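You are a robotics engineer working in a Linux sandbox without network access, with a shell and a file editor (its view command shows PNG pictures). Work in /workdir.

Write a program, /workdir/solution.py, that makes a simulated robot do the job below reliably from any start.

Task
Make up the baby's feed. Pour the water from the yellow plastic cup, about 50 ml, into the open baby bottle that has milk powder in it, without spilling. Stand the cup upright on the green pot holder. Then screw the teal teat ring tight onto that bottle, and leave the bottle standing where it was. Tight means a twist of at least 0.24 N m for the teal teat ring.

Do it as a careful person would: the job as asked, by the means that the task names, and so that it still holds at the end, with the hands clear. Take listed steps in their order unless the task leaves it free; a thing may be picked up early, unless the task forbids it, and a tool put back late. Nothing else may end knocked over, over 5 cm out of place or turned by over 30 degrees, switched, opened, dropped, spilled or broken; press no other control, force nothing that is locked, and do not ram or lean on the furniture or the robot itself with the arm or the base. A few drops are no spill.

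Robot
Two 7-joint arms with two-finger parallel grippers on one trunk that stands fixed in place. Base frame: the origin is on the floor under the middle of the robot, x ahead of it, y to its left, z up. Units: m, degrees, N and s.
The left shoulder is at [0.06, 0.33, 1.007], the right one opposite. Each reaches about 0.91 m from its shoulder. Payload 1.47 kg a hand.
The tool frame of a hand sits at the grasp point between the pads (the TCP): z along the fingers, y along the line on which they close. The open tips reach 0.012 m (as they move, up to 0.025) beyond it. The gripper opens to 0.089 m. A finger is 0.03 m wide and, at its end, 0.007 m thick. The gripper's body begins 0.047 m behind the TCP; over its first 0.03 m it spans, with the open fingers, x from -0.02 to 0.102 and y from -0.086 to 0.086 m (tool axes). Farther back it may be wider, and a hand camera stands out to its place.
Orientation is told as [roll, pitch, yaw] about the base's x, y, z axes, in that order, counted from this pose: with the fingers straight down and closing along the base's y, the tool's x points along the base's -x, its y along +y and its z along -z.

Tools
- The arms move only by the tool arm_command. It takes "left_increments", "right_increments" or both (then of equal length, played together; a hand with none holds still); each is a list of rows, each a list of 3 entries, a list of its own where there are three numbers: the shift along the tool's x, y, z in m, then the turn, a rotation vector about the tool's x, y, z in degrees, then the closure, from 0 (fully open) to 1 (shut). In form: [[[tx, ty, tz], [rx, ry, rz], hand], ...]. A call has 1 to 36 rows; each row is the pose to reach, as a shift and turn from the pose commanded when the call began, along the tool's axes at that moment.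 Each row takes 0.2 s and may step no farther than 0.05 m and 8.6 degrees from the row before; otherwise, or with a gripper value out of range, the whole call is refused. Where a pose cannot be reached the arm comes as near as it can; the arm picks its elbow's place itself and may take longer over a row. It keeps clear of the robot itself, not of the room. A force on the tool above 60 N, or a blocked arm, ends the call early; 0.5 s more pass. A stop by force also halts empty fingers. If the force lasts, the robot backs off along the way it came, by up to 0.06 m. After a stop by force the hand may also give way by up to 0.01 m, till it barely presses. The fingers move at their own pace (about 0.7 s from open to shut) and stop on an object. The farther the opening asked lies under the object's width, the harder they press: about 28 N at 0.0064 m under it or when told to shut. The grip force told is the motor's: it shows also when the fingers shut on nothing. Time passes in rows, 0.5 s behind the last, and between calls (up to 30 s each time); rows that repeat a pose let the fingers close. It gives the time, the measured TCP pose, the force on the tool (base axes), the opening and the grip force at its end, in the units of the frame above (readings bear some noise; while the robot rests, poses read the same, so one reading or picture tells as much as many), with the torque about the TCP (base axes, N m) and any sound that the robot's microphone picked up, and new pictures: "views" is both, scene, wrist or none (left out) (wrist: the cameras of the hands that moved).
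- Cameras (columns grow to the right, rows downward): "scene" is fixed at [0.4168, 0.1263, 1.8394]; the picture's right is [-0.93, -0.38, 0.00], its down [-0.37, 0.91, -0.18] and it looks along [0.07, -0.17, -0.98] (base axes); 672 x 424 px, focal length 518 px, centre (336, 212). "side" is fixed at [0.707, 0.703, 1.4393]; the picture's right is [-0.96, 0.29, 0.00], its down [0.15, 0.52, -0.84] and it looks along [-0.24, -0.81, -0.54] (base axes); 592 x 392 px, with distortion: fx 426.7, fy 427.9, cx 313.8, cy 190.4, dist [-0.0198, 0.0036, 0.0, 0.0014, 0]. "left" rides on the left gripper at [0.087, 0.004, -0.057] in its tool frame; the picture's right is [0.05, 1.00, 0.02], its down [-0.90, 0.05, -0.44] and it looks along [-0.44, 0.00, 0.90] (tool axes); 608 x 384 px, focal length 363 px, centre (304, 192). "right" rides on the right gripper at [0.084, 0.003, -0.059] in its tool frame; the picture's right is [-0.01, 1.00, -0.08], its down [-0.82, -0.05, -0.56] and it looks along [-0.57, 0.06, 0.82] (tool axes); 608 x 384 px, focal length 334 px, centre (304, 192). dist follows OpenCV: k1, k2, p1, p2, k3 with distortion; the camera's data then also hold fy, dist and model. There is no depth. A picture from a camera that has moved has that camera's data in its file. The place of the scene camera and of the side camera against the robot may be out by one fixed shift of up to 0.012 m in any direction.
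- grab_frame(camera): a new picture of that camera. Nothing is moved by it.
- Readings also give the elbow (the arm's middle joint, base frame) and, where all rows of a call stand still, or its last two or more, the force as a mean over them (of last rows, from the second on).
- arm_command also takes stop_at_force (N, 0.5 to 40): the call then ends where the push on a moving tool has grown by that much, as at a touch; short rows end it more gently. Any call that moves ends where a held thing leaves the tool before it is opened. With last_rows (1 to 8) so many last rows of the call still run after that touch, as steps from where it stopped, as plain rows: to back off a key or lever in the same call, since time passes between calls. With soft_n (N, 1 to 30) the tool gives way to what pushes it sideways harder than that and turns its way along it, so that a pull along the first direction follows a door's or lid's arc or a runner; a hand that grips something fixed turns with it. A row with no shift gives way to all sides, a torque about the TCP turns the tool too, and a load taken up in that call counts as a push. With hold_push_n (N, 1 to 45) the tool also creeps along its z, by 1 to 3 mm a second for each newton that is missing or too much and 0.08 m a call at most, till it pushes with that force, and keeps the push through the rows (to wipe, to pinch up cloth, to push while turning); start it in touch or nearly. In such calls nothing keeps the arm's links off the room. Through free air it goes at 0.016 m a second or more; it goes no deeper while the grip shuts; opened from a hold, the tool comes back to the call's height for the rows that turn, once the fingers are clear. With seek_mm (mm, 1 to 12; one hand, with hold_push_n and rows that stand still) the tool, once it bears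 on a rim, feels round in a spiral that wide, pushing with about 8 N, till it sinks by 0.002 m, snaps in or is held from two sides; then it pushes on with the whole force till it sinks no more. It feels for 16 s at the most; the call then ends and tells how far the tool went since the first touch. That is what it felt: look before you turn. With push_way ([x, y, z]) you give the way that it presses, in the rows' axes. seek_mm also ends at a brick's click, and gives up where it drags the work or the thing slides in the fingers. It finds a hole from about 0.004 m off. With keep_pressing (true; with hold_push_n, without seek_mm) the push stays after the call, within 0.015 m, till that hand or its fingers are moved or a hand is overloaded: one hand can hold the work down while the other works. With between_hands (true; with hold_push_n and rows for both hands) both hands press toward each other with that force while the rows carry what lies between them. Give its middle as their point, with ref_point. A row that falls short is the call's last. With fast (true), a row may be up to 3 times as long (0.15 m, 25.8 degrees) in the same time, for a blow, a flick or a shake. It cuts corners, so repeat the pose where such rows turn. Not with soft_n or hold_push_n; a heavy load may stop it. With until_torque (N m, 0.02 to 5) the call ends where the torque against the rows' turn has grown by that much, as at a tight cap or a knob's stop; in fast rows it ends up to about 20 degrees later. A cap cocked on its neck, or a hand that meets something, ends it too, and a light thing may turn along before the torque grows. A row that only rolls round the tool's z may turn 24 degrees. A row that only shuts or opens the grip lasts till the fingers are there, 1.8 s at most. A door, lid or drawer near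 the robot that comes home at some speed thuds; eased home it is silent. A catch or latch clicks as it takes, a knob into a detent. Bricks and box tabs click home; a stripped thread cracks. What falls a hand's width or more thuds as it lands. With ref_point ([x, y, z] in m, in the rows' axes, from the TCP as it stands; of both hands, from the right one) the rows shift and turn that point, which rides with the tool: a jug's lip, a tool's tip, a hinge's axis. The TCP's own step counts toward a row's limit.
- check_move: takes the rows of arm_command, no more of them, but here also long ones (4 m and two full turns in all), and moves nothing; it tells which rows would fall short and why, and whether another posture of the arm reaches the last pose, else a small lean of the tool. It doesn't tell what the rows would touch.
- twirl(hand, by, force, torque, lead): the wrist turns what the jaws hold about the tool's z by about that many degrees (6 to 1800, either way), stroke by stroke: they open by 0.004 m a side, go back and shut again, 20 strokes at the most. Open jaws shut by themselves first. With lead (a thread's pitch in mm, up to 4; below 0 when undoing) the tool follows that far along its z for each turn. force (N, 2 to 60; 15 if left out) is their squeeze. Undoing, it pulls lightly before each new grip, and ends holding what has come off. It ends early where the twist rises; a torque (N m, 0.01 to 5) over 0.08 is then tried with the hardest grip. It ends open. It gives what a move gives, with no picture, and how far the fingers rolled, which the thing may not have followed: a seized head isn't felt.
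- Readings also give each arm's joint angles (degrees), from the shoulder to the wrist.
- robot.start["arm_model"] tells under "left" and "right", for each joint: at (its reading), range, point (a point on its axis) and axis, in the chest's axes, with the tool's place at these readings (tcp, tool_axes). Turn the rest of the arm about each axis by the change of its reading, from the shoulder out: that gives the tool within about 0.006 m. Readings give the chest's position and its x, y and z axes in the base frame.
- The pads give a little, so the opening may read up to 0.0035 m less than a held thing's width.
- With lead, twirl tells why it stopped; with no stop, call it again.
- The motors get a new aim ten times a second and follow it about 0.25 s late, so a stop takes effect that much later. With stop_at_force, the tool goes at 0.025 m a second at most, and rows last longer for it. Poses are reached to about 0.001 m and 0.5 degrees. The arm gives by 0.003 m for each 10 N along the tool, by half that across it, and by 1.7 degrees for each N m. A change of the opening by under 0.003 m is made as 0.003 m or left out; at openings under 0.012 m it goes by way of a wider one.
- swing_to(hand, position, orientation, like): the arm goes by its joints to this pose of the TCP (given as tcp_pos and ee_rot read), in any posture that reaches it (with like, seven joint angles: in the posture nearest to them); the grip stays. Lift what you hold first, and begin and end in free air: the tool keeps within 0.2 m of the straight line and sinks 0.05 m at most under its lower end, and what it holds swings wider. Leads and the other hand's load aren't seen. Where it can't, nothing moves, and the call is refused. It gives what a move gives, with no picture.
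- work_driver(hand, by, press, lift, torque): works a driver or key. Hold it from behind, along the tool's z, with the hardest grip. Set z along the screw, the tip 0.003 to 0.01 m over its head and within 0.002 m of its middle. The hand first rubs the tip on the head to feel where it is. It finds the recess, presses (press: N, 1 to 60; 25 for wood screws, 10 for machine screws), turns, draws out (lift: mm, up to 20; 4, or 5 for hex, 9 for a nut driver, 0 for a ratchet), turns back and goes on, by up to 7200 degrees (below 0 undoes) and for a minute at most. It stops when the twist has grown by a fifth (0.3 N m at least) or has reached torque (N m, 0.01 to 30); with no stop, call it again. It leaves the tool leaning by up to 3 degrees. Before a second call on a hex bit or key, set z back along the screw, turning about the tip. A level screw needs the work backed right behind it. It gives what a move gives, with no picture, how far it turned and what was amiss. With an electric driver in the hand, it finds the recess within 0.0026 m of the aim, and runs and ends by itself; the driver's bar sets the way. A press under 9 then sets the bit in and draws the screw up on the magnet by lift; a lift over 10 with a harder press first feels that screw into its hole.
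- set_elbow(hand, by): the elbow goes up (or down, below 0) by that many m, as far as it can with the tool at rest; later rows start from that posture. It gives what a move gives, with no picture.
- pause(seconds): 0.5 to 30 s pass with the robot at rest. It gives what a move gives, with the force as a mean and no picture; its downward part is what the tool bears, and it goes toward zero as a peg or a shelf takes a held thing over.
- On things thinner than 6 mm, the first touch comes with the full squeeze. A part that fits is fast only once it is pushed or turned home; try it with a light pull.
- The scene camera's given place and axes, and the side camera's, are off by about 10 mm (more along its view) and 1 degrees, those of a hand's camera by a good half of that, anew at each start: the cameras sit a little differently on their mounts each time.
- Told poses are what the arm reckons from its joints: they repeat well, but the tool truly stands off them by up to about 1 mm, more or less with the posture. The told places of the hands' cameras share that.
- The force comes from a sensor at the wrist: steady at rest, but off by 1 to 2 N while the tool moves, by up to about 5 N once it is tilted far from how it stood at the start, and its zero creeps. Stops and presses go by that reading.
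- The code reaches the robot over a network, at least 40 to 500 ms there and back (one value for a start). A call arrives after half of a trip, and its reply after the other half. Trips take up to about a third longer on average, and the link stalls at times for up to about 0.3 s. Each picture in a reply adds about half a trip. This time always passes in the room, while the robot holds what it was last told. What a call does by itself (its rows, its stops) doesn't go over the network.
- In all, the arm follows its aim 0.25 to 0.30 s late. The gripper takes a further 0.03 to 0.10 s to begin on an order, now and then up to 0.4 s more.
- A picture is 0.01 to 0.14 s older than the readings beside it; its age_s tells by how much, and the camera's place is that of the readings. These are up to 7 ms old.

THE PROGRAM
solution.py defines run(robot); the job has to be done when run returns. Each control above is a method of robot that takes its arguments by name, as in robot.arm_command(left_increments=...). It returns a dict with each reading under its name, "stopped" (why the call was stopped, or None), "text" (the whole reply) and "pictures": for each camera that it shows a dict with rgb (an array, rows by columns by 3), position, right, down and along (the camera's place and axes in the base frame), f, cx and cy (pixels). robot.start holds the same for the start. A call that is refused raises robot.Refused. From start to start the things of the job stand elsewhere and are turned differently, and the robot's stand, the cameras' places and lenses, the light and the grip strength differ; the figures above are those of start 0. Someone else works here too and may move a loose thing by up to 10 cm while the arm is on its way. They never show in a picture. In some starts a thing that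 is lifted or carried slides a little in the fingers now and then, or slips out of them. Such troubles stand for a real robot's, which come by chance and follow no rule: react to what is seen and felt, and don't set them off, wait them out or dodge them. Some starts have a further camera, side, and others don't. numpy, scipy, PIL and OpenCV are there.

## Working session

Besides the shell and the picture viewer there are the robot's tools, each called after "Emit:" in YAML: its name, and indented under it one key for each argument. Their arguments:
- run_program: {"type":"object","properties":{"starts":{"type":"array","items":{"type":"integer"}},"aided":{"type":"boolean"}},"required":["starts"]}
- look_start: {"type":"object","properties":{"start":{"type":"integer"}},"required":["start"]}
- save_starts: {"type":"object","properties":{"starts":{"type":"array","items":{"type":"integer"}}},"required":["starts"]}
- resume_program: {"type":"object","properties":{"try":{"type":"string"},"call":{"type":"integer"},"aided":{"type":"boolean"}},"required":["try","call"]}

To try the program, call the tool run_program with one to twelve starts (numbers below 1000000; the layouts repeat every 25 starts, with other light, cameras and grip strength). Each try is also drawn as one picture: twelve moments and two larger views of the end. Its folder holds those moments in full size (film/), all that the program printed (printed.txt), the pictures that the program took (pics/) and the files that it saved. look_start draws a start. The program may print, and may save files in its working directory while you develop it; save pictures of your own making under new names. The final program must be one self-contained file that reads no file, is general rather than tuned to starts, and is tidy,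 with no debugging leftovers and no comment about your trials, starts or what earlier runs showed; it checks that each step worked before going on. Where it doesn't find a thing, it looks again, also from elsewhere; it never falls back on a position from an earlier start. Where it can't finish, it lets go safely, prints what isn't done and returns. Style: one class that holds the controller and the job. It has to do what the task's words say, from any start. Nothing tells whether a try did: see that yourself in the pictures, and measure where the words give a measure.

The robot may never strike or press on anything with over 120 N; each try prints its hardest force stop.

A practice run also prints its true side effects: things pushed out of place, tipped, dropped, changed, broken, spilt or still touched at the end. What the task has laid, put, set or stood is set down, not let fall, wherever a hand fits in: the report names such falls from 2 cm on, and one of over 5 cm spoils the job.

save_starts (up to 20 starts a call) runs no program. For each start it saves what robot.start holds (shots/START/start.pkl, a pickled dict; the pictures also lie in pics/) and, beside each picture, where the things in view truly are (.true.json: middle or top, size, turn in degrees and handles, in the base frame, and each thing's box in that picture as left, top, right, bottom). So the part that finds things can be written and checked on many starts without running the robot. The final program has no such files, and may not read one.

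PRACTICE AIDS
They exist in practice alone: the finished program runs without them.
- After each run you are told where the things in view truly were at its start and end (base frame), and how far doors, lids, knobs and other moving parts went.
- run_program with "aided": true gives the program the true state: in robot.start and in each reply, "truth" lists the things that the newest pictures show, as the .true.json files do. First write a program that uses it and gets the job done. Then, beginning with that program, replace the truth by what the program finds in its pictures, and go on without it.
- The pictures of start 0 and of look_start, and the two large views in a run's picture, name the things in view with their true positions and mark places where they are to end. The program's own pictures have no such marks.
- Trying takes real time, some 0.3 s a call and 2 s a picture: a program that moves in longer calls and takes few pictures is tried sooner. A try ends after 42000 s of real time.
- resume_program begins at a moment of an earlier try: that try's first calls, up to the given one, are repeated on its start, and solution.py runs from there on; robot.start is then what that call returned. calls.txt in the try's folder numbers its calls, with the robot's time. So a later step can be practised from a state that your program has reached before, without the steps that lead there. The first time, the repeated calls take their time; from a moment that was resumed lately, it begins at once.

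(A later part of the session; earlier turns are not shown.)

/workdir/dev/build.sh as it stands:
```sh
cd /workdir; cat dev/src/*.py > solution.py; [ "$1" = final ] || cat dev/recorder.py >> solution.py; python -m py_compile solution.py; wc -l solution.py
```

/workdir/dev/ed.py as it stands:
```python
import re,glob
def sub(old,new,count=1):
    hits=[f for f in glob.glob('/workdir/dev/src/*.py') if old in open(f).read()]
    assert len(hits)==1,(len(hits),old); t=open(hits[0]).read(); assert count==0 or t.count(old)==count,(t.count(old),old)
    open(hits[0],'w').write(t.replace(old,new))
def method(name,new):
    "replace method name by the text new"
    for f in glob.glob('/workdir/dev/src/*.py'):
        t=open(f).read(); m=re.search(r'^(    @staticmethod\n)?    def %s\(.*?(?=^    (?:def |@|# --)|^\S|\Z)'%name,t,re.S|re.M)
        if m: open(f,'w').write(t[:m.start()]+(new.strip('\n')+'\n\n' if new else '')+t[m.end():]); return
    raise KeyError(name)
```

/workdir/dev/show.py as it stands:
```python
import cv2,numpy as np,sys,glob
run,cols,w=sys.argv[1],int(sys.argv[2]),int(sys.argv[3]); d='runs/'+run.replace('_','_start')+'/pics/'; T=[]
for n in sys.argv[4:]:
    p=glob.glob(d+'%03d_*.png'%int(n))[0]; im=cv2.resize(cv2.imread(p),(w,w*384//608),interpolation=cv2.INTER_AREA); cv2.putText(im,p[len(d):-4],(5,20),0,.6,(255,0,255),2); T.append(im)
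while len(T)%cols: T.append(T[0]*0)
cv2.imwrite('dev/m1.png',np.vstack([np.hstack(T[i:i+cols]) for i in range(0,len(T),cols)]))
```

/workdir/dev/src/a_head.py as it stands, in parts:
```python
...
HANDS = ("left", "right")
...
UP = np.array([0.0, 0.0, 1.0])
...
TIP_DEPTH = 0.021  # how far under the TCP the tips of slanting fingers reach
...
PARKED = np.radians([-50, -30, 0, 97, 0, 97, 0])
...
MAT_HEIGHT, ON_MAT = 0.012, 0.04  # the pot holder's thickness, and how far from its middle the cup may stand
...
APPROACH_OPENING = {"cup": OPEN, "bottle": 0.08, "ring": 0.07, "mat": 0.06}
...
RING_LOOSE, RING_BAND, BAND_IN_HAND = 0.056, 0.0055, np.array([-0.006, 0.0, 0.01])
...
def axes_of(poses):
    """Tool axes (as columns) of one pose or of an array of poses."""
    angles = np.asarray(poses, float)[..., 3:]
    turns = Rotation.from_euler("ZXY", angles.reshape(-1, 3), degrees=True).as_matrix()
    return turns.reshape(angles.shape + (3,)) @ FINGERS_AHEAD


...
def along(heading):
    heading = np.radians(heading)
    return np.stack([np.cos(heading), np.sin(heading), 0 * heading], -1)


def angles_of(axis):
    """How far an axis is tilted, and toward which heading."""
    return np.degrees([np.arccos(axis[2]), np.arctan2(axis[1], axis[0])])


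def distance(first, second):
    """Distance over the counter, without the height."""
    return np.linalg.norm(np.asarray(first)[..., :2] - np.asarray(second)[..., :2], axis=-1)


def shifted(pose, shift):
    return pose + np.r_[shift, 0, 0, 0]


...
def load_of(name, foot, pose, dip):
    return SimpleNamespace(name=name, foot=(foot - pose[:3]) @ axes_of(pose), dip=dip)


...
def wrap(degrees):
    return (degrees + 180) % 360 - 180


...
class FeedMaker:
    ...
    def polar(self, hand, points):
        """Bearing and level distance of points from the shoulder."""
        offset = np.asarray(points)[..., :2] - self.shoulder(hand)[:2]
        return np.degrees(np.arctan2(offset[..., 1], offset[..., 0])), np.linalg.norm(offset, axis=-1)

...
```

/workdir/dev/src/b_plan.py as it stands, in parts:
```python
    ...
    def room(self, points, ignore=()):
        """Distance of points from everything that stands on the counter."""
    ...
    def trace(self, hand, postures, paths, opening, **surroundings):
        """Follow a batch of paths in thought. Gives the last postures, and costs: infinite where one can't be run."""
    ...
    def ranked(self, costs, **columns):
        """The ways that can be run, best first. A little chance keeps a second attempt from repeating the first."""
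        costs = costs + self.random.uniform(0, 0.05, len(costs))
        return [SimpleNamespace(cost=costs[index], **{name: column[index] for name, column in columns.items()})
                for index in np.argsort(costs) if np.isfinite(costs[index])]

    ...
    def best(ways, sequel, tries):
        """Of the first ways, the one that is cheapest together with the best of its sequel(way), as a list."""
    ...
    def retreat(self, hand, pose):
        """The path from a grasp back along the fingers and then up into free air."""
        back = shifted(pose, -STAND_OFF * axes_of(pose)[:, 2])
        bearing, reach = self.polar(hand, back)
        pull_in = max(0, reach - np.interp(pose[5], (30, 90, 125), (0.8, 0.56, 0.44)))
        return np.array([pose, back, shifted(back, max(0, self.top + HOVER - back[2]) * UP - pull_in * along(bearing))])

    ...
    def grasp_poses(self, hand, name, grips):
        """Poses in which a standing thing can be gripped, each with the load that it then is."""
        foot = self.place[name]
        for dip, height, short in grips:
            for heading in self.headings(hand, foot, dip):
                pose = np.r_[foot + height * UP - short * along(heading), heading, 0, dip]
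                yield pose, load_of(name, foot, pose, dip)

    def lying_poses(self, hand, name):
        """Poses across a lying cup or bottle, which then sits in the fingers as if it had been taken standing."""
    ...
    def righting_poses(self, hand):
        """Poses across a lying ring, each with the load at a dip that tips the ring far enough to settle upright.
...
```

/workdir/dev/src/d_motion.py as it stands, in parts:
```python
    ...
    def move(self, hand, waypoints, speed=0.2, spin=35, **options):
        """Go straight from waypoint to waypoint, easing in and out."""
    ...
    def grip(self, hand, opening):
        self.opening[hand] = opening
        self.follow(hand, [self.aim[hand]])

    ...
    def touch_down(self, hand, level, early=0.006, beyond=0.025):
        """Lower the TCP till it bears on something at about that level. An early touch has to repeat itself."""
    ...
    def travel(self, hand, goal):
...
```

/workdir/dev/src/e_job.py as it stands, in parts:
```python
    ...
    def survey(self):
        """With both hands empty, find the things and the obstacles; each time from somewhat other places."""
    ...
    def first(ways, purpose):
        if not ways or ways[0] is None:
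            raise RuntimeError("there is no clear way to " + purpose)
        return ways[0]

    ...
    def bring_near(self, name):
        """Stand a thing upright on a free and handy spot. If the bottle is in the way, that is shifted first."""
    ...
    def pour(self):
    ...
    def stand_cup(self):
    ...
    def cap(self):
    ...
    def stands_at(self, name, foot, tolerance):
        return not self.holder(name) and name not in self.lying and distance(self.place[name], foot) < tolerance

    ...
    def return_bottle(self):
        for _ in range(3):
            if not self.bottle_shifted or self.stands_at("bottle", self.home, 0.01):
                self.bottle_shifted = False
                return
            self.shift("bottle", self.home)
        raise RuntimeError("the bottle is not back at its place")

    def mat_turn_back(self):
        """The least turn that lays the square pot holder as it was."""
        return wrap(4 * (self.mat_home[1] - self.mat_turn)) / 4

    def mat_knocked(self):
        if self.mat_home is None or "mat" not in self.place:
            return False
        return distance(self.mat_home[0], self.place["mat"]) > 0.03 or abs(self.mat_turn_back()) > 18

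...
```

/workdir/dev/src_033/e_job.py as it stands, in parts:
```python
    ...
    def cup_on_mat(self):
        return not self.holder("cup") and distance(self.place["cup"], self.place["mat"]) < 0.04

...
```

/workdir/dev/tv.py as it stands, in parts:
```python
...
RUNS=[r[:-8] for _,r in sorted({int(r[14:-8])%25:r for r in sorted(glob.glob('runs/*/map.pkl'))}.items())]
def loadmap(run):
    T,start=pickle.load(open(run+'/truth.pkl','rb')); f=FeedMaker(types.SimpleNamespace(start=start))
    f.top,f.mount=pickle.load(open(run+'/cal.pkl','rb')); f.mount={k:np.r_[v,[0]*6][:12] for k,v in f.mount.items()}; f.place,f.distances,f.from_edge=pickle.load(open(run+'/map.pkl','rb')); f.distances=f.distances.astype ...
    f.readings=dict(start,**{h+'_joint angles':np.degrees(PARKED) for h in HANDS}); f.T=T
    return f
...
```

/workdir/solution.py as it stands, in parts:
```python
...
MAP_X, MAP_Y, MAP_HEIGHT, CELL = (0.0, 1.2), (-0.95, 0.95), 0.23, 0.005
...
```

```bash
cd /workdir && python - <<'E'
import sys; sys.path.insert(0,'dev')
from ed import sub,method
sub('''(55, 0.068, 0.003)),
         "mat": ((50, 0.035, 0.06), (36, 0.035, 0.06), (68, 0.035, 0.062))}
''','''(55, 0.068, 0.003))}
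''')
sub('''MAT_HEIGHT, ON_MAT = 0.012, 0.04  # the pot holder's thickness, and how far from its middle the cup may stand
''','''MAT_HEIGHT = 0.012
''')
sub('''RING_LOOSE, RING_BAND,''','''# Pushes of the pot holder as (heading from the way of the push, dip), and how far the TCP then is from its middle.
MAT_PUSHES, MAT_TOUCH = ((0, 36), (0, 50), (180, 94), (180, 106)), 0.101
RING_LOOSE, RING_BAND,''')
sub('''    def ways_to_grasp(self, hand, name, grips, partner=None):
        paths, seeds, loads = [], [], []
        lying, poses = name in self.lying, self.grasp_poses(hand, name, grips)
        if lying:
            poses = self.righting_poses(hand) if name == "ring" else self.lying_poses(hand, name)
        for pose, load in poses:
''','''    def pushing_poses(self, hand):
        """Poses just outside that side of the pot holder by which it is pushed toward its former place."""
        middle = self.place["mat"]
        bearing, toward = self.polar(hand, middle)[0], angles_of(self.mat_home[0] - middle)[1]
        push = toward + wrap(4 * (self.mat_turn - toward)) / 4
        for turn, dip in MAT_PUSHES:
            pose = np.r_[middle + 0.025 * UP - MAT_TOUCH * along(push), bearing + wrap(push + turn - bearing), 0, dip]
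            yield shifted(pose, -0.02 * along(push)), load_of("mat", middle, pose, dip)

    def ways_to_grasp(self, hand, name, grips, partner=None):
        poses = self.grasp_poses(hand, name, grips)
        if name in self.lying:
            poses = self.righting_poses(hand) if name == "ring" else self.lying_poses(hand, name)
        return self.ways_to_reach(hand, name, poses, grips[0][0], partner)

    def ways_to_reach(self, hand, name, poses, best_dip, partner=None):
        paths, seeds, loads, lying = [], [], [], name in self.lying
        for pose, load in poses:
''')
sub("np.abs(paths[:, 0, 5] - grips[0][0]) / 100","np.abs(paths[:, 0, 5] - best_dip) / 100")
method('ways_to_drag_mat','''
    def ways_to_push_mat(self, start):
        """The way from beside the pot holder to where the fingertips have it at its former place, and off it."""
        end = np.r_[self.mat_home[0], start.path[-1, 3:] + [self.mat_turn_back(), 0, 0]]
        path = np.vstack([start.path[-1], self.retreat(start.hand, shifted(end, -axes_of(end) @ start.load.foot))])
        _, costs = self.trace(start.hand, start.posture, [path], APPROACH_OPENING["mat"], ignore=["cup"])
        return self.ranked(costs, path=[path])

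    def plan_pushing(self):
        starts = [self.ways_to_reach(hand, "mat", self.pushing_poses(hand), 90) for hand in HANDS]
        ways = [way for options in starts for way in self.best(options, self.ways_to_push_mat, 8)]
        return min(ways, key=lambda way: way.cost, default=None)
''')
method('return_mat','''
    def return_mat(self):
        """Push the pot holder, cup and all, by its edge back to where it lay before a dropped thing knocked it."""
        way = self.first([self.plan_pushing()], "put the pot holder back")
        hand, (start, *leaving) = way.hand, self.ways_to_push_mat(way)[0].path
        self.travel(hand, way.entry)
        self.grip(hand, APPROACH_OPENING["mat"])
        self.move(hand, way.path, 0.1)
        self.touch_down(hand, self.top + TIP_DEPTH)
        self.move(hand, [shifted(self.aim[hand], 0.003 * UP)], 0.02)
        if self.aim[hand][2] < self.top + TIP_DEPTH + 0.008:
            self.move(hand, [self.aim[hand] + leaving[0] - start], 0.02, 8, stop_at_force=10)
        self.move(hand, self.retreat(hand, self.aim[hand])[1:], 0.08)
        self.travel(hand, PARKED)
        self.survey()
        if self.mat_knocked() or not self.cup_on_mat():
            raise RuntimeError("the pot holder is not back at its place with the cup on it")
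''')
sub('if not self.stands_at("cup", self.place["mat"], ON_MAT):','if not self.cup_on_mat():')
sub('''        self.return_mat()
''','''        if self.mat_knocked():
            self.return_mat()
''')
sub('''    def work(self):''','''    def cup_on_mat(self):
        return self.stands_at("cup", self.place["mat"], 0.04)

    def work(self):''')
E
sed -n '/def cup_on_mat/,$p' dev/src/e_job.py
cat > dev/mock5.py <<'E'
import sys; sys.path.insert(0,'dev')
from tv import *
from multiprocessing import Pool
def one(run):
    f=loadmap(run); f.tight=True; f.place.pop('ring',None); home=f.place['mat']; out=[]
    turn=f.T['pot holder']['yaw'] if 'pot holder' in f.T else 20.
    for a in range(0,360,45):
        p=home+.065*along(float(a)); ring=p+.1*along(np.arange(0,360,30.))+.012*UP
        if f.room(ring,['cup']).min()<.003: out.append('  -   '); continue
        f.place['mat']=p; f.place['cup']=p; f.mat_turn=turn+15; f.mat_home=(home,turn)
        w=f.plan_pushing(); out.append(' NONE ' if w is None else '%s%3d/%d'%(w.hand[0],w.path[-1,5],min(9,w.cost)))
    return run,home[:2],out
with Pool(6) as P:
    for r,h,o in P.map(one,RUNS): print(r,(h*100).astype(int),*o)
E
python dev/mock5.py
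```

```text
    def cup_on_mat(self):
        return self.stands_at("cup", self.place["mat"], 0.04)

    def work(self):
        """Do, in order, the steps that are still open."""
        self.survey()
        if not self.mat_knocked():
            self.mat_home = None
        if not self.poured:
            self.pour()
        if not self.cup_on_mat():
            self.cup_stood = False
            self.stand_cup()
        self.cup_stood = True
        if not self.tight:
            self.cap()
        self.return_bottle()
        if self.mat_knocked():
            self.return_mat()

    def return_bottle(self):
        for _ in range(3):
            if not self.bottle_shifted or self.stands_at("bottle", self.home, 0.01):
                self.bottle_shifted = False
                return
            self.shift("bottle", self.home)
        raise RuntimeError("the bottle is not back at its place")

    def mat_turn_back(self):
        """The least turn that lays the square pot holder as it was."""
        return wrap(4 * (self.mat_home[1] - self.mat_turn)) / 4

    def mat_knocked(self):
        if self.mat_home is None or "mat" not in self.place:
            return False
        return distance(self.mat_home[0], self.place["mat"]) > 0.03 or abs(self.mat_turn_back()) > 18

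    def return_mat(self):
        """Push the pot holder, cup and all, by its edge back to where it lay before a dropped thing knocked it."""
        way = self.first([self.plan_pushing()], "put the pot holder back")
        hand, (start, *leaving) = way.hand, self.ways_to_push_mat(way)[0].path
        self.travel(hand, way.entry)
        self.grip(hand, APPROACH_OPENING["mat"])
        self.move(hand, way.path, 0.1)
        self.touch_down(hand, self.top + TIP_DEPTH)
        self.move(hand, [shifted(self.aim[hand], 0.003 * UP)], 0.02)
        if self.aim[hand][2] < self.top + TIP_DEPTH + 0.008:
            self.move(hand, [self.aim[hand] + leaving[0] - start], 0.02, 8, stop_at_force=10)
        self.move(hand, self.retreat(hand, self.aim[hand])[1:], 0.08)
        self.travel(hand, PARKED)
        self.survey()
        if self.mat_knocked() or not self.cup_on_mat():
            raise RuntimeError("the pot holder is not back at its place with the cup on it")

    def succeeds(self, step):
        try:
            step()
        except (RuntimeError, ValueError, LookupError, ArithmeticError, cv2.error, self.robot.Refused) as trouble:
            print("Trouble:", trouble)
            return False
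        return True

    def run(self):
        for step in [self.work] * ATTEMPTS + [self.return_bottle]:
            if self.succeeds(step):
                break
            if self.distances is not None and not any(self.succeeds(self.clear_hands) for _ in range(ATTEMPTS)):
                break
        steps = {"pouring the water": self.poured, "standing the cup on the pot holder": self.cup_stood,
                 "screwing the ring tight": self.tight, "putting the bottle back": not self.bottle_shifted,
                 "putting the pot holder back": not self.mat_knocked(), "letting go": not (self.held or self.astride)}
        undone = [step for step, done in steps.items() if not done]
        print("Not done: " + ", ".join(undone) if undone else "The feed is made up.")


def run(robot):
    FeedMaker(robot).run()
runs/044_start6000 [64 20]  NONE   NONE   NONE  l106/4 l106/2 l106/2  NONE   NONE 
runs/044_start6001 [67 17]  NONE   NONE   NONE   NONE  l106/2 l106/2  NONE   NONE 
runs/044_start6002 [52 21]  NONE   NONE   NONE   NONE   NONE   NONE   NONE   NONE 
runs/044_start6003 [70 21]  NONE   NONE   NONE   NONE   NONE   NONE   NONE   NONE 
runs/054_start7004 [81 16]  NONE   NONE   NONE   NONE    -      -     NONE   NONE 
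runs/044_start6005 [56 29]  NONE   NONE   NONE   NONE   NONE   NONE   NONE   NONE 
runs/054_start7006 [27 53] l106/3 l106/3  NONE   NONE   NONE   NONE  l106/2 l106/2
runs/044_start6007 [65 25]  NONE   NONE   NONE   NONE  l106/2 l106/2  NONE   NONE 
runs/044_start6008 [58 12]  NONE   NONE   NONE   NONE  l106/2 l106/2  NONE   NONE 
runs/017_start1009 [78 26]  NONE   NONE  l106/2 l106/3  NONE    -     NONE   NONE 
runs/054_start6010 [80 27]  NONE   NONE   NONE   NONE  l106/2  NONE   NONE   NONE 
runs/017_start1011 [62 22]  NONE   NONE   NONE   NONE  l106/2 r106/2  NONE   NONE 
runs/017_start1012 [64 22]  NONE   NONE   NONE   NONE  l106/2 l106/2  NONE   NONE 
runs/054_start6013 [43 22] l106/2 l106/2  NONE   NONE   NONE  r106/2 l106/3  NONE 
runs/017_start1014 [60 28]  NONE   NONE   NONE   NONE   NONE  l106/2   -     NONE 
runs/034_start2040 [49 32]  NONE   NONE   NONE  l106/2 l106/3 r 50/2 r 50/2  NONE 
runs/029_start1016 [51 22]  NONE   NONE   NONE   NONE  r 50/2 r 50/2 l106/2 l106/2
runs/032_start2042 [72 33]  NONE   NONE    -      -    l106/2 l106/2  NONE   NONE 
runs/054_start6018 [ 60 -12]  NONE   NONE  l106/3 l106/2 l106/2  NONE   NONE   NONE 
runs/043_start2019 [45 18] l106/2 l106/2 l106/3 l106/2 r 50/1 r 50/1 l106/2 l106/3
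runs/034_start2020 [50 14] l106/2 l106/2 l106/2 l106/3 l106/2 l106/2 l 94/3  NONE 
runs/040_start2021 [71 20]  NONE   NONE   NONE   NONE  l106/3 l106/3  NONE   NONE 
runs/043_start5022 [43 14]  NONE  l106/2 l106/2 r 94/2 r 94/1 l106/2 l106/2  NONE 
runs/043_start2023 [53 15]  NONE   NONE  l106/2 l106/2 l106/2 l106/2  NONE    -   
runs/054_start6024 [35 52]  NONE  l106/2 l106/2  NONE   NONE   NONE   NONE  l 94/4
```

```bash
cd /workdir && python - <<'E'
import sys; sys.path.insert(0,'dev')
from ed import sub,method
sub("MAT_PUSHES, MAT_TOUCH = ((0, 36), (0, 50), (180, 94), (180, 106)), 0.101",
    "MAT_PUSHES = ((0, 90, 0.102), (0, 55, 0.1), (180, 90, 0.102), (180, 70, 0.101), (180, 52, 0.098), (180, 40, 0.097))")
sub("# Pushes of the pot holder as (heading from the way of the push, dip), and how far the TCP then is from its middle.",
    "# Pushes on the pot holder's edge as (heading from the way of the push, dip, how far the TCP is from its middle).")
sub('''        for turn, dip in MAT_PUSHES:
            pose = np.r_[middle + 0.025 * UP - MAT_TOUCH * along(push),''','''        for turn, dip, far in MAT_PUSHES:
            pose = np.r_[middle + 0.03 * UP - far * along(push),''')
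sub('''[path], APPROACH_OPENING["mat"], ignore=["cup"])''','''[path], APPROACH_OPENING["mat"])''')
method('cup_on_mat','')
method('work','''
    def work(self):
        """Do, in order, the steps that are still open."""
        self.survey()
        while self.mat_knocked() and self.pushes_left:
            self.pushes_left -= 1
            self.return_mat()
            self.survey()
        if not self.mat_knocked():
            self.mat_home = None
        if not self.poured:
            self.pour()
        if not self.stands_at("cup", self.place["mat"], 0.04):
            self.cup_stood = False
            self.stand_cup()
        self.cup_stood = True
        if not self.tight:
            self.cap()
        self.return_bottle()
''')
method('return_mat','''
    def return_mat(self):
        """Push the pot holder by its edge back to where it lay before a dropped thing knocked it aside."""
        if self.plan_pushing() is None and distance(self.place["cup"], self.place["mat"]) < 0.25:
            self.bring_near("cup")
        way = self.first([self.plan_pushing()], "put the pot holder back")
        hand, (start, end, *_) = way.hand, self.ways_to_push_mat(way)[0].path
        self.travel(hand, way.entry)
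        self.grip(hand, APPROACH_OPENING["mat"])
        self.move(hand, way.path, 0.1)
        self.touch_down(hand, self.top + TIP_DEPTH)
        on_counter = self.aim[hand][2] < self.top + TIP_DEPTH + 0.005
        self.move(hand, [shifted(self.aim[hand], 0.003 * UP)], 0.02)
        if on_counter:
            self.move(hand, [self.aim[hand] + end - start], 0.02, 8, stop_at_force=10)
        self.move(hand, [shifted(self.aim[hand], 0.02 * UP), *self.retreat(hand, self.aim[hand])[1:]], 0.08)
        self.travel(hand, PARKED)
''')
sub("> 0.03 or abs(self.mat_turn_back()) > 18","> 0.035 or abs(self.mat_turn_back()) > 22")
sub("        self.surveys, self.berth = 0, 0.0\n","        self.surveys, self.berth, self.pushes_left = 0, 0.0, 2\n")
E
sed -i "s/f.place\['cup'\]=p; //" dev/mock5.py; python dev/mock5.py
```

```text
runs/044_start6000 [64 20] l 70/2 l 70/2 l 90/4 l 90/3 l 90/2 l 90/2 l 40/5  NONE 
runs/044_start6001 [67 17] l 52/3 l 70/2 l 90/4 l 90/2 l 90/2 l 90/2  NONE  l 40/5
runs/044_start6002 [52 21] l 90/2 l 90/4 l 90/2 l 90/2 r 90/2 r 90/2 r 90/2 l 90/2
runs/044_start6003 [70 21] l 52/3 l 40/6 l 90/4 l 90/4 l 90/2 l 90/2 l 70/3 l 40/5
runs/054_start7004 [81 16]  NONE   NONE   NONE   NONE    -      -     NONE   NONE 
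runs/044_start6005 [56 29] l 90/2 l 90/2 l 90/4 l 90/4 l 90/2 l 90/2 l 70/5  NONE 
runs/054_start7006 [27 53] l 90/2 l 90/2 l 90/4 l 90/4  NONE   NONE  l 90/2 l 90/3
runs/044_start6007 [65 25] l 70/2 l 70/2 l 90/4 l 90/4 l 90/2  NONE  l 70/3 l 40/5
runs/044_start6008 [58 12] l 70/2 l 90/3 l 90/2 l 90/2 r 90/2  NONE   NONE   NONE 
runs/017_start1009 [78 26]  NONE   NONE   NONE   NONE   NONE    -    l 40/3  NONE 
runs/054_start6010 [80 27]  NONE   NONE  l 40/3 l 90/4 l 90/2  NONE   NONE   NONE 
runs/017_start1011 [62 22] l 70/2 l 70/2 l 90/4 l 90/4 l 90/2 l 90/2 l 40/5 l 40/3
runs/017_start1012 [64 22] l 70/2 l 70/2 l 90/4 l 90/4 l 90/2 l 90/2  NONE   NONE 
runs/054_start6013 [43 22] l 90/2 l 90/2 l 90/4 l 90/2 r 90/1 r 90/1 r 90/2 r 90/2
runs/017_start1014 [60 28] l 70/2 l 90/2 l 90/4 l 55/6 l 90/4 l 90/2   -    l 70/4
runs/034_start2040 [49 32] l 90/2 l 90/4  NONE  l 90/2 l 90/2 l 90/2 l 90/2 l 40/2
runs/029_start1016 [51 22] l 90/2 l 90/2 l 90/2 l 90/2 r 55/1 l 90/1  NONE  l 40/3
runs/032_start2042 [72 33] l 40/3 l 40/4   -      -    l 90/2 l 90/2 l 70/4 l 40/3
runs/054_start6018 [ 60 -12] r 70/5 l 90/4 l 90/2 r 90/2 r 90/2  NONE   NONE  r 70/2
runs/043_start2019 [45 18] l 90/2 l 90/2 l 90/2 l 90/2 r 90/0 r 90/0 l 40/3 r 90/2
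runs/034_start2020 [50 14] l 90/2 l 90/2 l 90/2 l 90/2 l 90/2 r 90/2 l 40/2  NONE 
runs/040_start2021 [71 20] l 40/3 l 40/3  NONE   NONE  l 90/2 l 90/2 l 40/3 l 40/3
runs/043_start5022 [43 14] r 40/2 l 90/2 l 90/2 r 90/1 r 90/1 l 40/2  NONE  r 52/6
runs/043_start2023 [53 15] l 90/2 l 90/2 l 90/2 l 90/2 l 90/2 l 55/3 l 40/5   -   
runs/054_start6024 [35 52] l 40/5 l 90/2 l 90/2  NONE  l 40/5 l 90/3 l 90/2 l 40/2
```

```bash
cd /workdir && python - <<'E'
import sys; sys.path.insert(0,'dev')
from ed import sub,method
sub('''        way = self.first([self.plan_pushing()], "put the pot holder back")
''','''        way = self.plan_pushing()
        if way is None:
            return
''')
E
cat > dev/exp_mat.py <<'E'

def experiment(f,spy):
    rng=np.random.default_rng(int(spy.start['left_tcp_pos'][0]*1e4))
    def tell(tag):
        r=spy.grab_frame(camera='scene'); print(tag,np.round(f.place['mat'][:2]*1e3),'%.0f'%f.mat_turn,[(t['centre'],t['yaw'],t['tilt']) for t in r['truth'] if t['name'] in('plastic cup','pot holder')])
    def push(tag):
        for k in range(2):
            if not f.mat_knocked(): break
            w=f.plan_pushing(); print('  plan',w and (w.hand,w.path[-1,3:],round(w.cost,1)),'call',spy.count)
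            f.return_mat(); f.survey(); tell(tag)
    def run():
        f.survey(); home=(f.place['mat'],f.mat_turn); tell('before')
        def ok(g):
            ring=g[0]+.11*along(np.arange(0,360,30.))+.012*UP; f.mat_home=g
            return min(f.room(ring).min(),.008)*300+min(f.from_edge[int(g[0][0]/CELL),int((g[0][1]+.95)/CELL)],.11)*100+rng.uniform(0,.5)-9*(f.plan_pushing() is None)
        f.mat_home=max([(home[0]+.07*along(a),home[1]+rng.choice([-20,20])) for a in np.arange(0,360,30.)],key=ok); print('to',np.round(f.mat_home[0][:2]*1e3),'%.0f'%f.mat_home[1])
        push('away'); f.mat_home=home; push('back')
    f.run=run
E
sh dev/build.sh; cat dev/exp_mat.py >> solution.py
```

```text
1743 solution.py
```

Emit:
run_program:
  starts: [6000,6003,7006,6010,6013,6018,6021,6024]
  aided: true

```text
start 6000: the program ran to its end; ended at 466 s after 239 calls; force stops 0; side effects: pot holder was pushed out of place; picture: runs/055_start6000/film.png
truly, at the start (base frame, m): plastic cup middle [0.481, -0.121, 0.904], turned 179.0 degrees; baby bottle middle [0.619, -0.03, 0.9], turned 118.0 degrees; pot holder middle [0.645, 0.214, 0.86], turned 109.0 degrees; teal teat ring middle [0.537, -0.205, 0.881], turned -100.0 degrees
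truly, at the end (base frame, m): plastic cup middle [0.481, -0.121, 0.904], turned 179.0 degrees; baby bottle middle [0.619, -0.03, 0.9], turned 118.0 degrees; pot holder middle [0.669, 0.252, 0.86], turned 88.0 degrees
truly, parts that move: kettle switch turns from 0 (shut) to 12 (open) degrees: 0 at the start, 0 to 0 on the way, 0 at the end; kettle lid turns from 0 (shut) to 80 (open) degrees: -0 at the start, -0 to -0 on the way, -0 at the end; left middle cupboard door turns from 0 (shut) to 92 (open) degrees: 0 at the start, 0 to 0 on the way, 0 at the end
before [644. 207.] -71 [([0.481, -0.121, 0.904], 179.0, 0), ([0.645, 0.214, 0.86], 109.0, 0)]
to [679. 268.] -91
  plan ('left', array([19.,  0., 90.]), np.float64(2.7)) call 42
away [678. 233.] -7 [([0.481, -0.121, 0.904], 179.0, 0), ([0.673, 0.233, 0.86], 83.0, 0)]
  plan ('left', array([-97.4,   0. ,  90. ]), np.float64(3.2)) call 91
away [676. 251.] -2 [([0.481, -0.121, 0.904], 179.0, 0), ([0.669, 0.252, 0.86], 88.0, 0)]
  plan ('left', array([88.2,  0. , 90. ]), np.float64(4.6)) call 139
back [676. 251.] -90 [([0.481, -0.121, 0.904], 179.0, 0), ([0.669, 0.252, 0.86], 88.0, 0)]
  plan ('left', array([-90.,   0.,  90.]), np.float64(4.5)) call 189
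back [676. 251.] -2 [([0.481, -0.121, 0.904], 179.0, 0), ([0.669, 0.252, 0.86], 88.0, 0)]

start 6003: the program ran to its end; ended at 480 s after 235 calls; force stops 0; side effects: pot holder was pushed out of place; picture: runs/055_start6003/film.png
truly, at the start (base frame, m): plastic cup middle [0.498, -0.25, 0.9], turned -68.0 degrees; baby bottle middle [0.561, -0.134, 0.896], turned -107.0 degrees; pot holder middle [0.704, 0.227, 0.856], turned -1.0 degrees; kettle switch middle [0.682, -0.404, 1.038], turned to 0.0 degrees (shut 0.0, open 12.0)
truly, at the end (base frame, m): plastic cup middle [0.498, -0.25, 0.9], turned -68.0 degrees; baby bottle middle [0.561, -0.134, 0.896], turned -107.0 degrees; pot holder middle [0.645, 0.253, 0.856], turned 20.0 degrees
truly, parts that move: kettle switch turns from 0 (shut) to 12 (open) degrees: 0 at the start, 0 to 0 on the way, 0 at the end; kettle lid turns from 0 (shut) to 80 (open) degrees: -0 at the start, -0 to -0 on the way, -0 at the end; left socket switch turns from -7 (shut) to 7 (open) degrees: -7 at the start, -7 to -7 on the way, -7 at the end; left middle cupboard door turns from 0 (shut) to 92 (open) degrees: 0 at the start, 0 to 0 on the way, 0 at the end
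before [700. 218.] -90 [([0.498, -0.25, 0.9], -68.0, 0), ([0.704, 0.227, 0.856], -1.0, 0)]
to [639. 252.] -70
  plan ('left', array([-0.,  0., 70.]), np.float64(3.5)) call 42
away [654. 219.] -69 [([0.498, -0.25, 0.9], -68.0, 0), ([0.658, 0.221, 0.856], 20.0, 0)]
  plan ('left', array([-69.4,   0. ,  90. ]), np.float64(2.9)) call 91
away [642. 251.] -71 [([0.498, -0.25, 0.9], -68.0, 0), ([0.645, 0.253, 0.856], 20.0, 0)]
  plan ('left', array([-70.9,   0. ,  90. ]), np.float64(4.4)) call 139
back [642. 251.] -71 [([0.498, -0.25, 0.9], -68.0, 0), ([0.645, 0.253, 0.856], 20.0, 0)]
  plan ('left', array([109.1,   0. ,  90. ]), np.float64(4.4)) call 187
back [642. 252.] -70 [([0.498, -0.25, 0.9], -68.0, 0), ([0.645, 0.253, 0.856], 20.0, 0)]

start 7006: the program ran to its end; ended at 282 s after 141 calls; force stops 0; side effects: none; picture: runs/055_start7006/film.png
truly, at the start (base frame, m): plastic cup middle [0.458, 0.343, 0.903], turned -131.0 degrees; baby bottle middle [0.716, 0.515, 0.899], turned 93.0 degrees; pot holder middle [0.276, 0.535, 0.858], turned 18.0 degrees
truly, at the end (base frame, m): plastic cup middle [0.458, 0.343, 0.903], turned -131.0 degrees; baby bottle middle [0.716, 0.515, 0.899], turned 93.0 degrees; pot holder middle [0.298, 0.53, 0.858], turned 12.0 degrees
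truly, parts that move: ceiling light switch turns from -7 (shut) to 7 (open) degrees: 7 at the start, 7 to 7 on the way, 7 at the end; sink light switch turns from -7 (shut) to 7 (open) degrees: -7 at the start, -7 to -7 on the way, -7 at the end; left socket switch turns from -7 (shut) to 7 (open) degrees: -7 at the start, -7 to -7 on the way, -7 at the end; right socket switch turns from -7 (shut) to 7 (open) degrees: -7 at the start, -7 to -7 on the way, -7 at the end; kettle lid turns from 0 (shut) to 80 (open) degrees: -0 at the start, -0 to -0 on the way, -0 at the end; kettle switch turns from 0 (shut) to 12 (open) degrees: 0 at the start, 0 to 0 on the way, 0 at the end; left middle cupboard door turns from 0 (shut) to 92 (open) degrees: 0 at the start, 0 to 0 on the way, 0 at the end; right middle cupboard door turns from 0 (shut) to 92 (open) degrees: 0 at the start, 0 to 0 on the way, 0 at the end
before [279. 534.] -72 [([0.458, 0.343, 0.903], -131.0, 0), ([0.276, 0.535, 0.858], 18.0, 0)]
to [340. 499.] -52
  plan ('left', array([107.9,   0. ,  90. ]), np.float64(3.6)) call 42
away [327. 480.] -63 [([0.458, 0.343, 0.903], -131.0, 0), ([0.321, 0.483, 0.858], 27.0, 0)]
  plan ('left', array([-62.7,   0. ,  40. ]), np.float64(5.3)) call 90
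back [301. 530.] -77 [([0.458, 0.343, 0.903], -131.0, 0), ([0.298, 0.53, 0.858], 12.0, 0)]

start 6010: the program ran to its end; ended at 274 s after 142 calls; force stops 0; side effects: none; picture: runs/055_start6010/film.png
truly, at the start (base frame, m): plastic cup middle [0.612, -0.03, 0.901], turned 100.0 degrees; baby bottle middle [0.885, -0.032, 0.897], turned 25.0 degrees; pot holder middle [0.804, 0.276, 0.857], turned -54.0 degrees
truly, at the end (base frame, m): plastic cup middle [0.612, -0.03, 0.901], turned 100.0 degrees; baby bottle middle [0.885, -0.032, 0.897], turned 25.0 degrees; pot holder middle [0.802, 0.266, 0.856], turned -60.0 degrees
truly, parts that move: sink light switch turns from -7 (shut) to 7 (open) degrees: -7 at the start, -7 to -7 on the way, -7 at the end; ceiling light switch turns from -7 (shut) to 7 (open) degrees: 7 at the start, 7 to 7 on the way, 7 at the end; left socket switch turns from -7 (shut) to 7 (open) degrees: -7 at the start, -7 to -7 on the way, -7 at the end; right socket switch turns from -7 (shut) to 7 (open) degrees: -7 at the start, -7 to -7 on the way, -7 at the end; kettle switch turns from 0 (shut) to 12 (open) degrees: 0 at the start, 0 to 0 on the way, 0 at the end; kettle lid turns from 0 (shut) to 80 (open) degrees: -0 at the start, -0 to -0 on the way, -0 at the end
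before [802. 277.] -54 [([0.612, -0.03, 0.901], 100.0, 0), ([0.804, 0.276, 0.857], -54.0, 0)]
to [741. 312.] -74
  plan ('left', array([-54.1,   0. ,  40. ]), np.float64(3.9)) call 42
away [769. 313.] -76 [([0.612, -0.03, 0.901], 100.0, 0), ([0.774, 0.312, 0.856], -76.0, 0)]
  plan ('left', array([-76.,   0.,  90.]), np.float64(3.3)) call 93
back [800. 268.] -60 [([0.612, -0.03, 0.901], 100.0, 0), ([0.802, 0.266, 0.856], -60.0, 0)]

start 6013: the program ran to its end; ended at 350 s after 142 calls; force stops 0; side effects: none; picture: runs/055_start6013/film.png
truly, at the start (base frame, m): plastic cup middle [0.446, -0.17, 0.904], turned -58.0 degrees; baby bottle middle [0.491, -0.05, 0.9], turned -7.0 degrees; pot holder middle [0.428, 0.235, 0.86], turned -105.0 degrees
truly, at the end (base frame, m): plastic cup middle [0.446, -0.17, 0.904], turned -58.0 degrees; baby bottle middle [0.491, -0.05, 0.9], turned -7.0 degrees; pot holder middle [0.442, 0.232, 0.86], turned -103.0 degrees
truly, parts that move: ceiling light switch turns from -7 (shut) to 7 (open) degrees: 7 at the start, 7 to 7 on the way, 7 at the end; sink light switch turns from -7 (shut) to 7 (open) degrees: -7 at the start, -7 to -7 on the way, -7 at the end; left socket switch turns from -7 (shut) to 7 (open) degrees: -7 at the start, -7 to -7 on the way, -7 at the end; right socket switch turns from -7 (shut) to 7 (open) degrees: -7 at the start, -7 to -7 on the way, -7 at the end; kettle switch turns from 0 (shut) to 12 (open) degrees: 0 at the start, 0 to 0 on the way, 0 at the end; kettle lid turns from 0 (shut) to 80 (open) degrees: -0 at the start, -0 to -0 on the way, -0 at the end; left middle cupboard door turns from 0 (shut) to 92 (open) degrees: 0 at the start, 0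 to 0 on the way, 0 at the end; right middle cupboard door turns from 0 (shut) to 92 (open) degrees: 0 at the start, 0 to 0 on the way, 0 at the end
before [429. 229.] -14 [([0.446, -0.17, 0.904], -58.0, 0), ([0.428, 0.235, 0.86], -105.0, 0)]
to [464. 169.] 6
  plan ('left', array([-104.,    0.,   90.]), np.float64(3.6)) call 42
away [439. 155.] -7 [([0.446, -0.17, 0.904], -58.0, 0), ([0.442, 0.162, 0.86], -97.0, 0)]
  plan ('right', array([82.9,  0. , 90. ]), np.float64(3.0)) call 91
back [444. 226.] -13 [([0.446, -0.17, 0.904], -58.0, 0), ([0.442, 0.232, 0.86], -103.0, 0)]

start 6018: the program ran to its end; ended at 469 s after 257 calls; force stops 0; side effects: pot holder was pushed out of place; picture: runs/055_start6018/film.png
truly, at the start (base frame, m): plastic cup middle [0.487, -0.319, 0.892], turned 70.0 degrees; baby bottle middle [0.711, -0.562, 0.888], turned 79.0 degrees; pot holder middle [0.608, -0.127, 0.847], turned -109.0 degrees; kettle switch middle [0.277, -0.694, 1.03], turned to 0.0 degrees (shut 0.0, open 12.0); kettle lid middle [0.384, -0.689, 1.026], turned to -0.0 degrees (shut 0.0, open 80.0); teal teat ring middle [0.321, -0.524, 0.869], turned -141.0 degrees; jar lid middle [0.478, -0.46, 0.849], turned -174.0 degrees; electric kettle middle [0.357, -0.69, 0.938], turned -177.0 degrees
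truly, at the end (base frame, m): plastic cup middle [0.441, -0.271, 0.892], turned 70.0 degrees; baby bottle middle [0.711, -0.562, 0.888], turned 79.0 degrees; pot holder middle [0.641, -0.188, 0.847], turned -89.0 degrees; kettle switch middle [0.277, -0.694, 1.03], turned to 0.0 degrees (shut 0.0, open 12.0); kettle lid middle [0.384, -0.689, 1.026], turned to -0.0 degrees (shut 0.0, open 80.0); electric kettle middle [0.357, -0.69, 0.938], turned -177.0 degrees; teal teat ring middle [0.321, -0.524, 0.869], turned -141.0 degrees
truly, parts that move: kettle switch turns from 0 (shut) to 12 (open) degrees: 0 at the start, 0 to 0 on the way, 0 at the end; kettle lid turns from 0 (shut) to 80 (open) degrees: -0 at the start, -0 to -0 on the way, -0 at the end; right socket switch turns from -7 (shut) to 7 (open) degrees: -7 at the start, -7 to -7 on the way, -7 at the end; left socket switch turns from -7 (shut) to 7 (open) degrees: -7 at the start, -7 to -7 on the way, -7 at the end; left middle cupboard door turns from 0 (shut) to 92 (open) degrees: 0 at the start, 0 to 0 on the way, 0 at the end; sink light switch turns from -7 (shut) to 7 (open) degrees: -7 at the start, -7 to -7 on the way, -7 at the end; ceiling light switch turns from -7 (shut) to 7 (open) degrees: 7 at the start, 7 to 7 on the way, 7 at the end
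before [ 609. -124.] -19 [([0.487, -0.319, 0.892], 70.0, 0), ([0.608, -0.127, 0.847], -109.0, 0)]
to [ 644. -185.] 1
  plan ('right', array([-19.,   0.,  90.]), np.float64(2.9)) call 42
away [ 641. -146.] -90 [([0.487, -0.319, 0.892], 70.0, 0), ([0.642, -0.146, 0.847], -88.0, 0)]
  plan ('right', array([90.,  0., 90.]), np.float64(3.2)) call 91
away [ 640. -189.] 0 [([0.487, -0.319, 0.892], 70.0, 0), ([0.641, -0.188, 0.847], -89.0, 0)]
  plan None call 139
back [ 640. -186.] -90 [([0.441, -0.271, 0.892], 70.0, 0), ([0.641, -0.188, 0.847], -89.0, 0)]
  plan None call 198
back [ 640. -186.] -90 [([0.441, -0.271, 0.892], 70.0, 0), ([0.641, -0.188, 0.847], -89.0, 0)]

start 6021: the program ran to its end; ended at 269 s after 140 calls; force stops 0; side effects: none; picture: runs/055_start6021/film.png
truly, at the start (base frame, m): plastic cup middle [0.566, -0.104, 0.902], turned 159.0 degrees; baby bottle middle [0.497, -0.286, 0.898], turned -173.0 degrees; pot holder middle [0.722, 0.218, 0.858], turned -1.0 degrees
truly, at the end (base frame, m): plastic cup middle [0.566, -0.104, 0.902], turned 159.0 degrees; baby bottle middle [0.497, -0.286, 0.898], turned -173.0 degrees; pot holder middle [0.722, 0.229, 0.858], turned -6.0 degrees
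truly, parts that move: kettle switch turns from 0 (shut) to 12 (open) degrees: 0 at the start, 0 to 0 on the way, 0 at the end; kettle lid turns from 0 (shut) to 80 (open) degrees: -0 at the start, -0 to -0 on the way, -0 at the end; left middle cupboard door turns from 0 (shut) to 92 (open) degrees: 0 at the start, 0 to 0 on the way, 0 at the end
before [718. 209.] -90 [([0.566, -0.104, 0.902], 159.0, 0), ([0.722, 0.218, 0.858], -1.0, 0)]
to [778. 244.] -110
  plan ('left', array([-0.,  0., 90.]), np.float64(3.0)) call 42
away [768. 213.] -19 [([0.566, -0.104, 0.902], 159.0, 0), ([0.767, 0.215, 0.858], -19.0, 0)]
  plan ('left', array([-19.1,   0. ,  40. ]), np.float64(4.0)) call 91
back [721. 218.] -6 [([0.566, -0.104, 0.902], 159.0, 0), ([0.722, 0.229, 0.858], -6.0, 0)]

start 6024: the program ran to its end; ended at 264 s after 139 calls; force stops 0; side effects: none; picture: runs/055_start6024/film.png
truly, at the start (base frame, m): plastic cup middle [0.429, 0.319, 0.904], turned -98.0 degrees; baby bottle middle [0.716, 0.465, 0.9], turned -31.0 degrees; pot holder middle [0.354, 0.531, 0.86], turned 127.0 degrees; teal teat ring middle [0.576, 0.177, 0.881], turned -22.0 degrees
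truly, at the end (base frame, m): plastic cup middle [0.429, 0.319, 0.904], turned -98.0 degrees; baby bottle middle [0.716, 0.465, 0.9], turned -31.0 degrees; pot holder middle [0.355, 0.525, 0.86], turned 129.0 degrees
truly, parts that move: ceiling light switch turns from -7 (shut) to 7 (open) degrees: 7 at the start, 7 to 7 on the way, 7 at the end; sink light switch turns from -7 (shut) to 7 (open) degrees: -7 at the start, -7 to -7 on the way, -7 at the end; left socket switch turns from -7 (shut) to 7 (open) degrees: -7 at the start, -7 to -7 on the way, -7 at the end; right socket switch turns from -7 (shut) to 7 (open) degrees: -7 at the start, -7 to -7 on the way, -7 at the end; kettle lid turns from 0 (shut) to 80 (open) degrees: -0 at the start, -0 to -0 on the way, -0 at the end; kettle switch turns from 0 (shut) to 12 (open) degrees: 0 at the start, 0 to 0 on the way, 0 at the end; left middle cupboard door turns from 0 (shut) to 92 (open) degrees: 0 at the start, 0 to 0 on the way, 0 at the end
before [356. 529.] -51 [([0.429, 0.319, 0.904], -98.0, 0), ([0.354, 0.531, 0.86], 127.0, 0)]
to [295. 494.] -31
  plan ('left', array([38.7,  0. , 90. ]), np.float64(3.1)) call 42
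away [310. 485.] -32 [([0.429, 0.319, 0.904], -98.0, 0), ([0.315, 0.49, 0.86], 148.0, 0)]
  plan ('left', array([57.5,  0. , 90. ]), np.float64(4.2)) call 91
back [356. 522.] -51 [([0.429, 0.319, 0.904], -98.0, 0), ([0.355, 0.525, 0.86], 129.0, 0)]
```

```bash
cd /workdir && for s in 6000 6003 7006 6010 6013 6018 6021 6024; do echo $s $(grep touch_down runs/055_start$s/log.txt | awk '{print $3}'); done; grep -E "^(14[0-9]|19[0-9]) " runs/055_start6000/raw.txt | cut -c1-200; ls runs/055_start6000/pics | sed -n 40,64p | tr '\n' ' '; python dev/show.py 055_6000 3 600 40 41 42 43 44 45
```

```text
6000 0.7 -0.8 11.4 11.7
6003 4.3 0.0 11.5 12.1
7006 0.6 4.1
6010 3.5 -0.2
6013 -0.2 0.5
6018 -0.1 -0.4 -0.6 -0.6
6021 -0.1 3.9
6024 0.5 0.1
140 281.7 swing l [0.4642, 0.536, 1.2061] [5.4, 6.1, -111.0] [0.3, 0.1, -0.2] [-0.02, 0.05, 0.0] 0.0601 0.1 [-26  -6   0  86   0  91  41] 
141 283.4 swing l [0.6191, 0.3682, 1.0838] [-0.4, 0.1, -91.7] [0.7, 0.1, -0.5] [-0.02, 0.1, 0.01] 0.0601 0.1 [-3 17  0 74  0 87 84] 
142 285.1 arm_c l [0.619, 0.3684, 1.0842] [-0.1, 0.0, -91.8] [0.5, 0.1, 0.0] [-0.01, 0.1, 0.0] 0.0601 0.1 [-3 17  0 75  0 87 84] 
143 289.2 arm_c l [0.6802, 0.3731, 0.8959] [-0.1, 0.0, -91.8] [0.6, 0.3, 0.1] [-0.04, 0.1, 0.0] 0.0601 0.1 [-3 33  0 82  0 64 84] 
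144 291.5 arm_c l [0.6802, 0.3733, 0.8865] [-0.2, 0.0, -91.8] [0.0, 0.1, 0.5] [-0.03, 0.08, 0.01] 0.0601 0.3 [-3 33  0 83  0 63 83] stopped in row 8 (left hand): the force on the tool changed by as mu
145 292.8 arm_c l [0.6803, 0.3733, 0.8865] [-0.2, 0.0, -91.8] [0.3, 0.1, 0.4] [0.0, 0.1, 0.0] 0.0601 0.5 [-3 33  0 83  0 63 83] stopped in row 3 (left hand): the force on the tool changed by as much a
146 293.9 arm_c l [0.6801, 0.3731, 0.8897] [-0.1, 0.0, -91.8] [0.5, 0.1, -0.2] [-0.02, 0.08, -0.01] 0.0601 0.0 [-3 33  0 83  0 63 83] 
147 298.8 arm_c l [0.6181, 0.3688, 1.0838] [-0.1, 0.0, -91.8] [0.5, 0.0, -0.1] [0.01, 0.08, -0.01] 0.0601 0.1 [-2 17 -1 75  0 87 83] 
148 300.7 swing l [0.4634, 0.5362, 1.2065] [5.7, 5.7, -110.9] [0.8, 0.1, -0.3] [-0.01, 0.13, 0.0] 0.0601 0.0 [-26  -6   0  86   0  92  41] 
149 302.4 swing l [0.2692, 0.5787, 1.2761] [0.2, 16.2, -130.0] [0.4, 0.3, -0.5] [-0.01, 0.05, 0.01] 0.0601 0.0 [-49 -30   0  97   0  96   0] 
190 374.1 swing l [0.4641, 0.5362, 1.2065] [5.6, 6.1, -110.0] [0.6, 0.2, -0.3] [-0.02, 0.09, 0.0] 0.0601 0.1 [-27  -6   0  86   0  91  42] 
191 375.8 swing l [0.6185, 0.3691, 1.0843] [-0.2, 0.0, -90.2] [0.4, -0.2, 0.1] [0.02, 0.07, 0.01] 0.0601 0.0 [-4 17  0 75  0 87 85] 
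192 377.5 arm_c l [0.6185, 0.3692, 1.0844] [-0.1, 0.0, -90.2] [0.3, 0.2, 0.0] [-0.02, 0.05, 0.0] 0.0601 0.0 [-4 17  0 75  0 87 85] 
193 381.6 arm_c l [0.6759, 0.3728, 0.8954] [-0.2, 0.0, -90.2] [0.5, 0.4, 0.2] [-0.07, 0.08, -0.01] 0.0601 0.1 [-3 32  0 84  0 63 85] 
194 383.9 arm_c l [0.6772, 0.3728, 0.8867] [-0.1, 0.0, -90.2] [1.2, 0.1, 0.6] [0.01, 0.09, 0.0] 0.0601 1.2 [-3 33  0 84  0 62 85] stopped in row 9 (left hand): the force on the tool changed by as much
195 385.2 arm_c l [0.6771, 0.3729, 0.8867] [-0.1, 0.0, -90.2] [0.8, 0.0, 0.6] [0.0, 0.07, -0.01] 0.0601 0.0 [-3 33  0 84  0 62 85] stopped in row 3 (left hand): the force on the tool changed by as muc
196 386.3 arm_c l [0.6763, 0.3737, 0.8895] [-0.1, 0.0, -90.2] [0.7, 0.0, -0.3] [0.0, 0.1, 0.0] 0.0601 0.0 [-3 32  0 84  0 62 85] 
197 391.0 arm_c l [0.6179, 0.3686, 1.0835] [-0.1, 0.0, -90.2] [0.7, 0.2, -0.1] [-0.03, 0.11, 0.0] 0.0601 0.0 [-2 17 -1 75  0 87 85] 
198 392.9 swing l [0.4634, 0.5366, 1.2057] [5.8, 5.4, -109.8] [0.4, 0.5, -0.4] [-0.04, 0.09, 0.0] 0.0601 0.1 [-26  -6  -1  86   0  92  42] 
199 394.8 swing l [0.2691, 0.5791, 1.2759] [0.3, 16.1, -130.0] [0.9, -0.1, -0.6] [0.05, 0.12, 0.03] 0.0601 0.0 [-49 -30   0  97   0  96   0] 
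042_right.png 044_right.json 044_right.png 047_right.json 047_right.png 049_right.json 049_right.png 052_scene.json 052_scene.png 066_scene.json 066_scene.png 068_left.json 068_left.png 070_left.json 070_left.png 073_left.json 073_left.png 075_left.json 075_left.png 077_left.json 077_left.png 080_left.json 080_left.png 082_left.json 082_left.png Traceback (most recent call last):
  File "/workdir/dev/show.py", line 4, in <module>
    p=glob.glob(d+'%03d_*.png'%int(n))[0]; im=cv2.resize(cv2.imread(p),(w,w*384//608),interpolation=cv2.INTER_AREA); cv2.putText(im,p[len(d):-4],(5,20),0,.6,(255,0,255),2); T.append(im)
      ~~~~~~~~~~~~~~~~~~~~~~~~~~~~~~~~^^^
IndexError: list index out of range
```

View /workdir/dev/m1.png

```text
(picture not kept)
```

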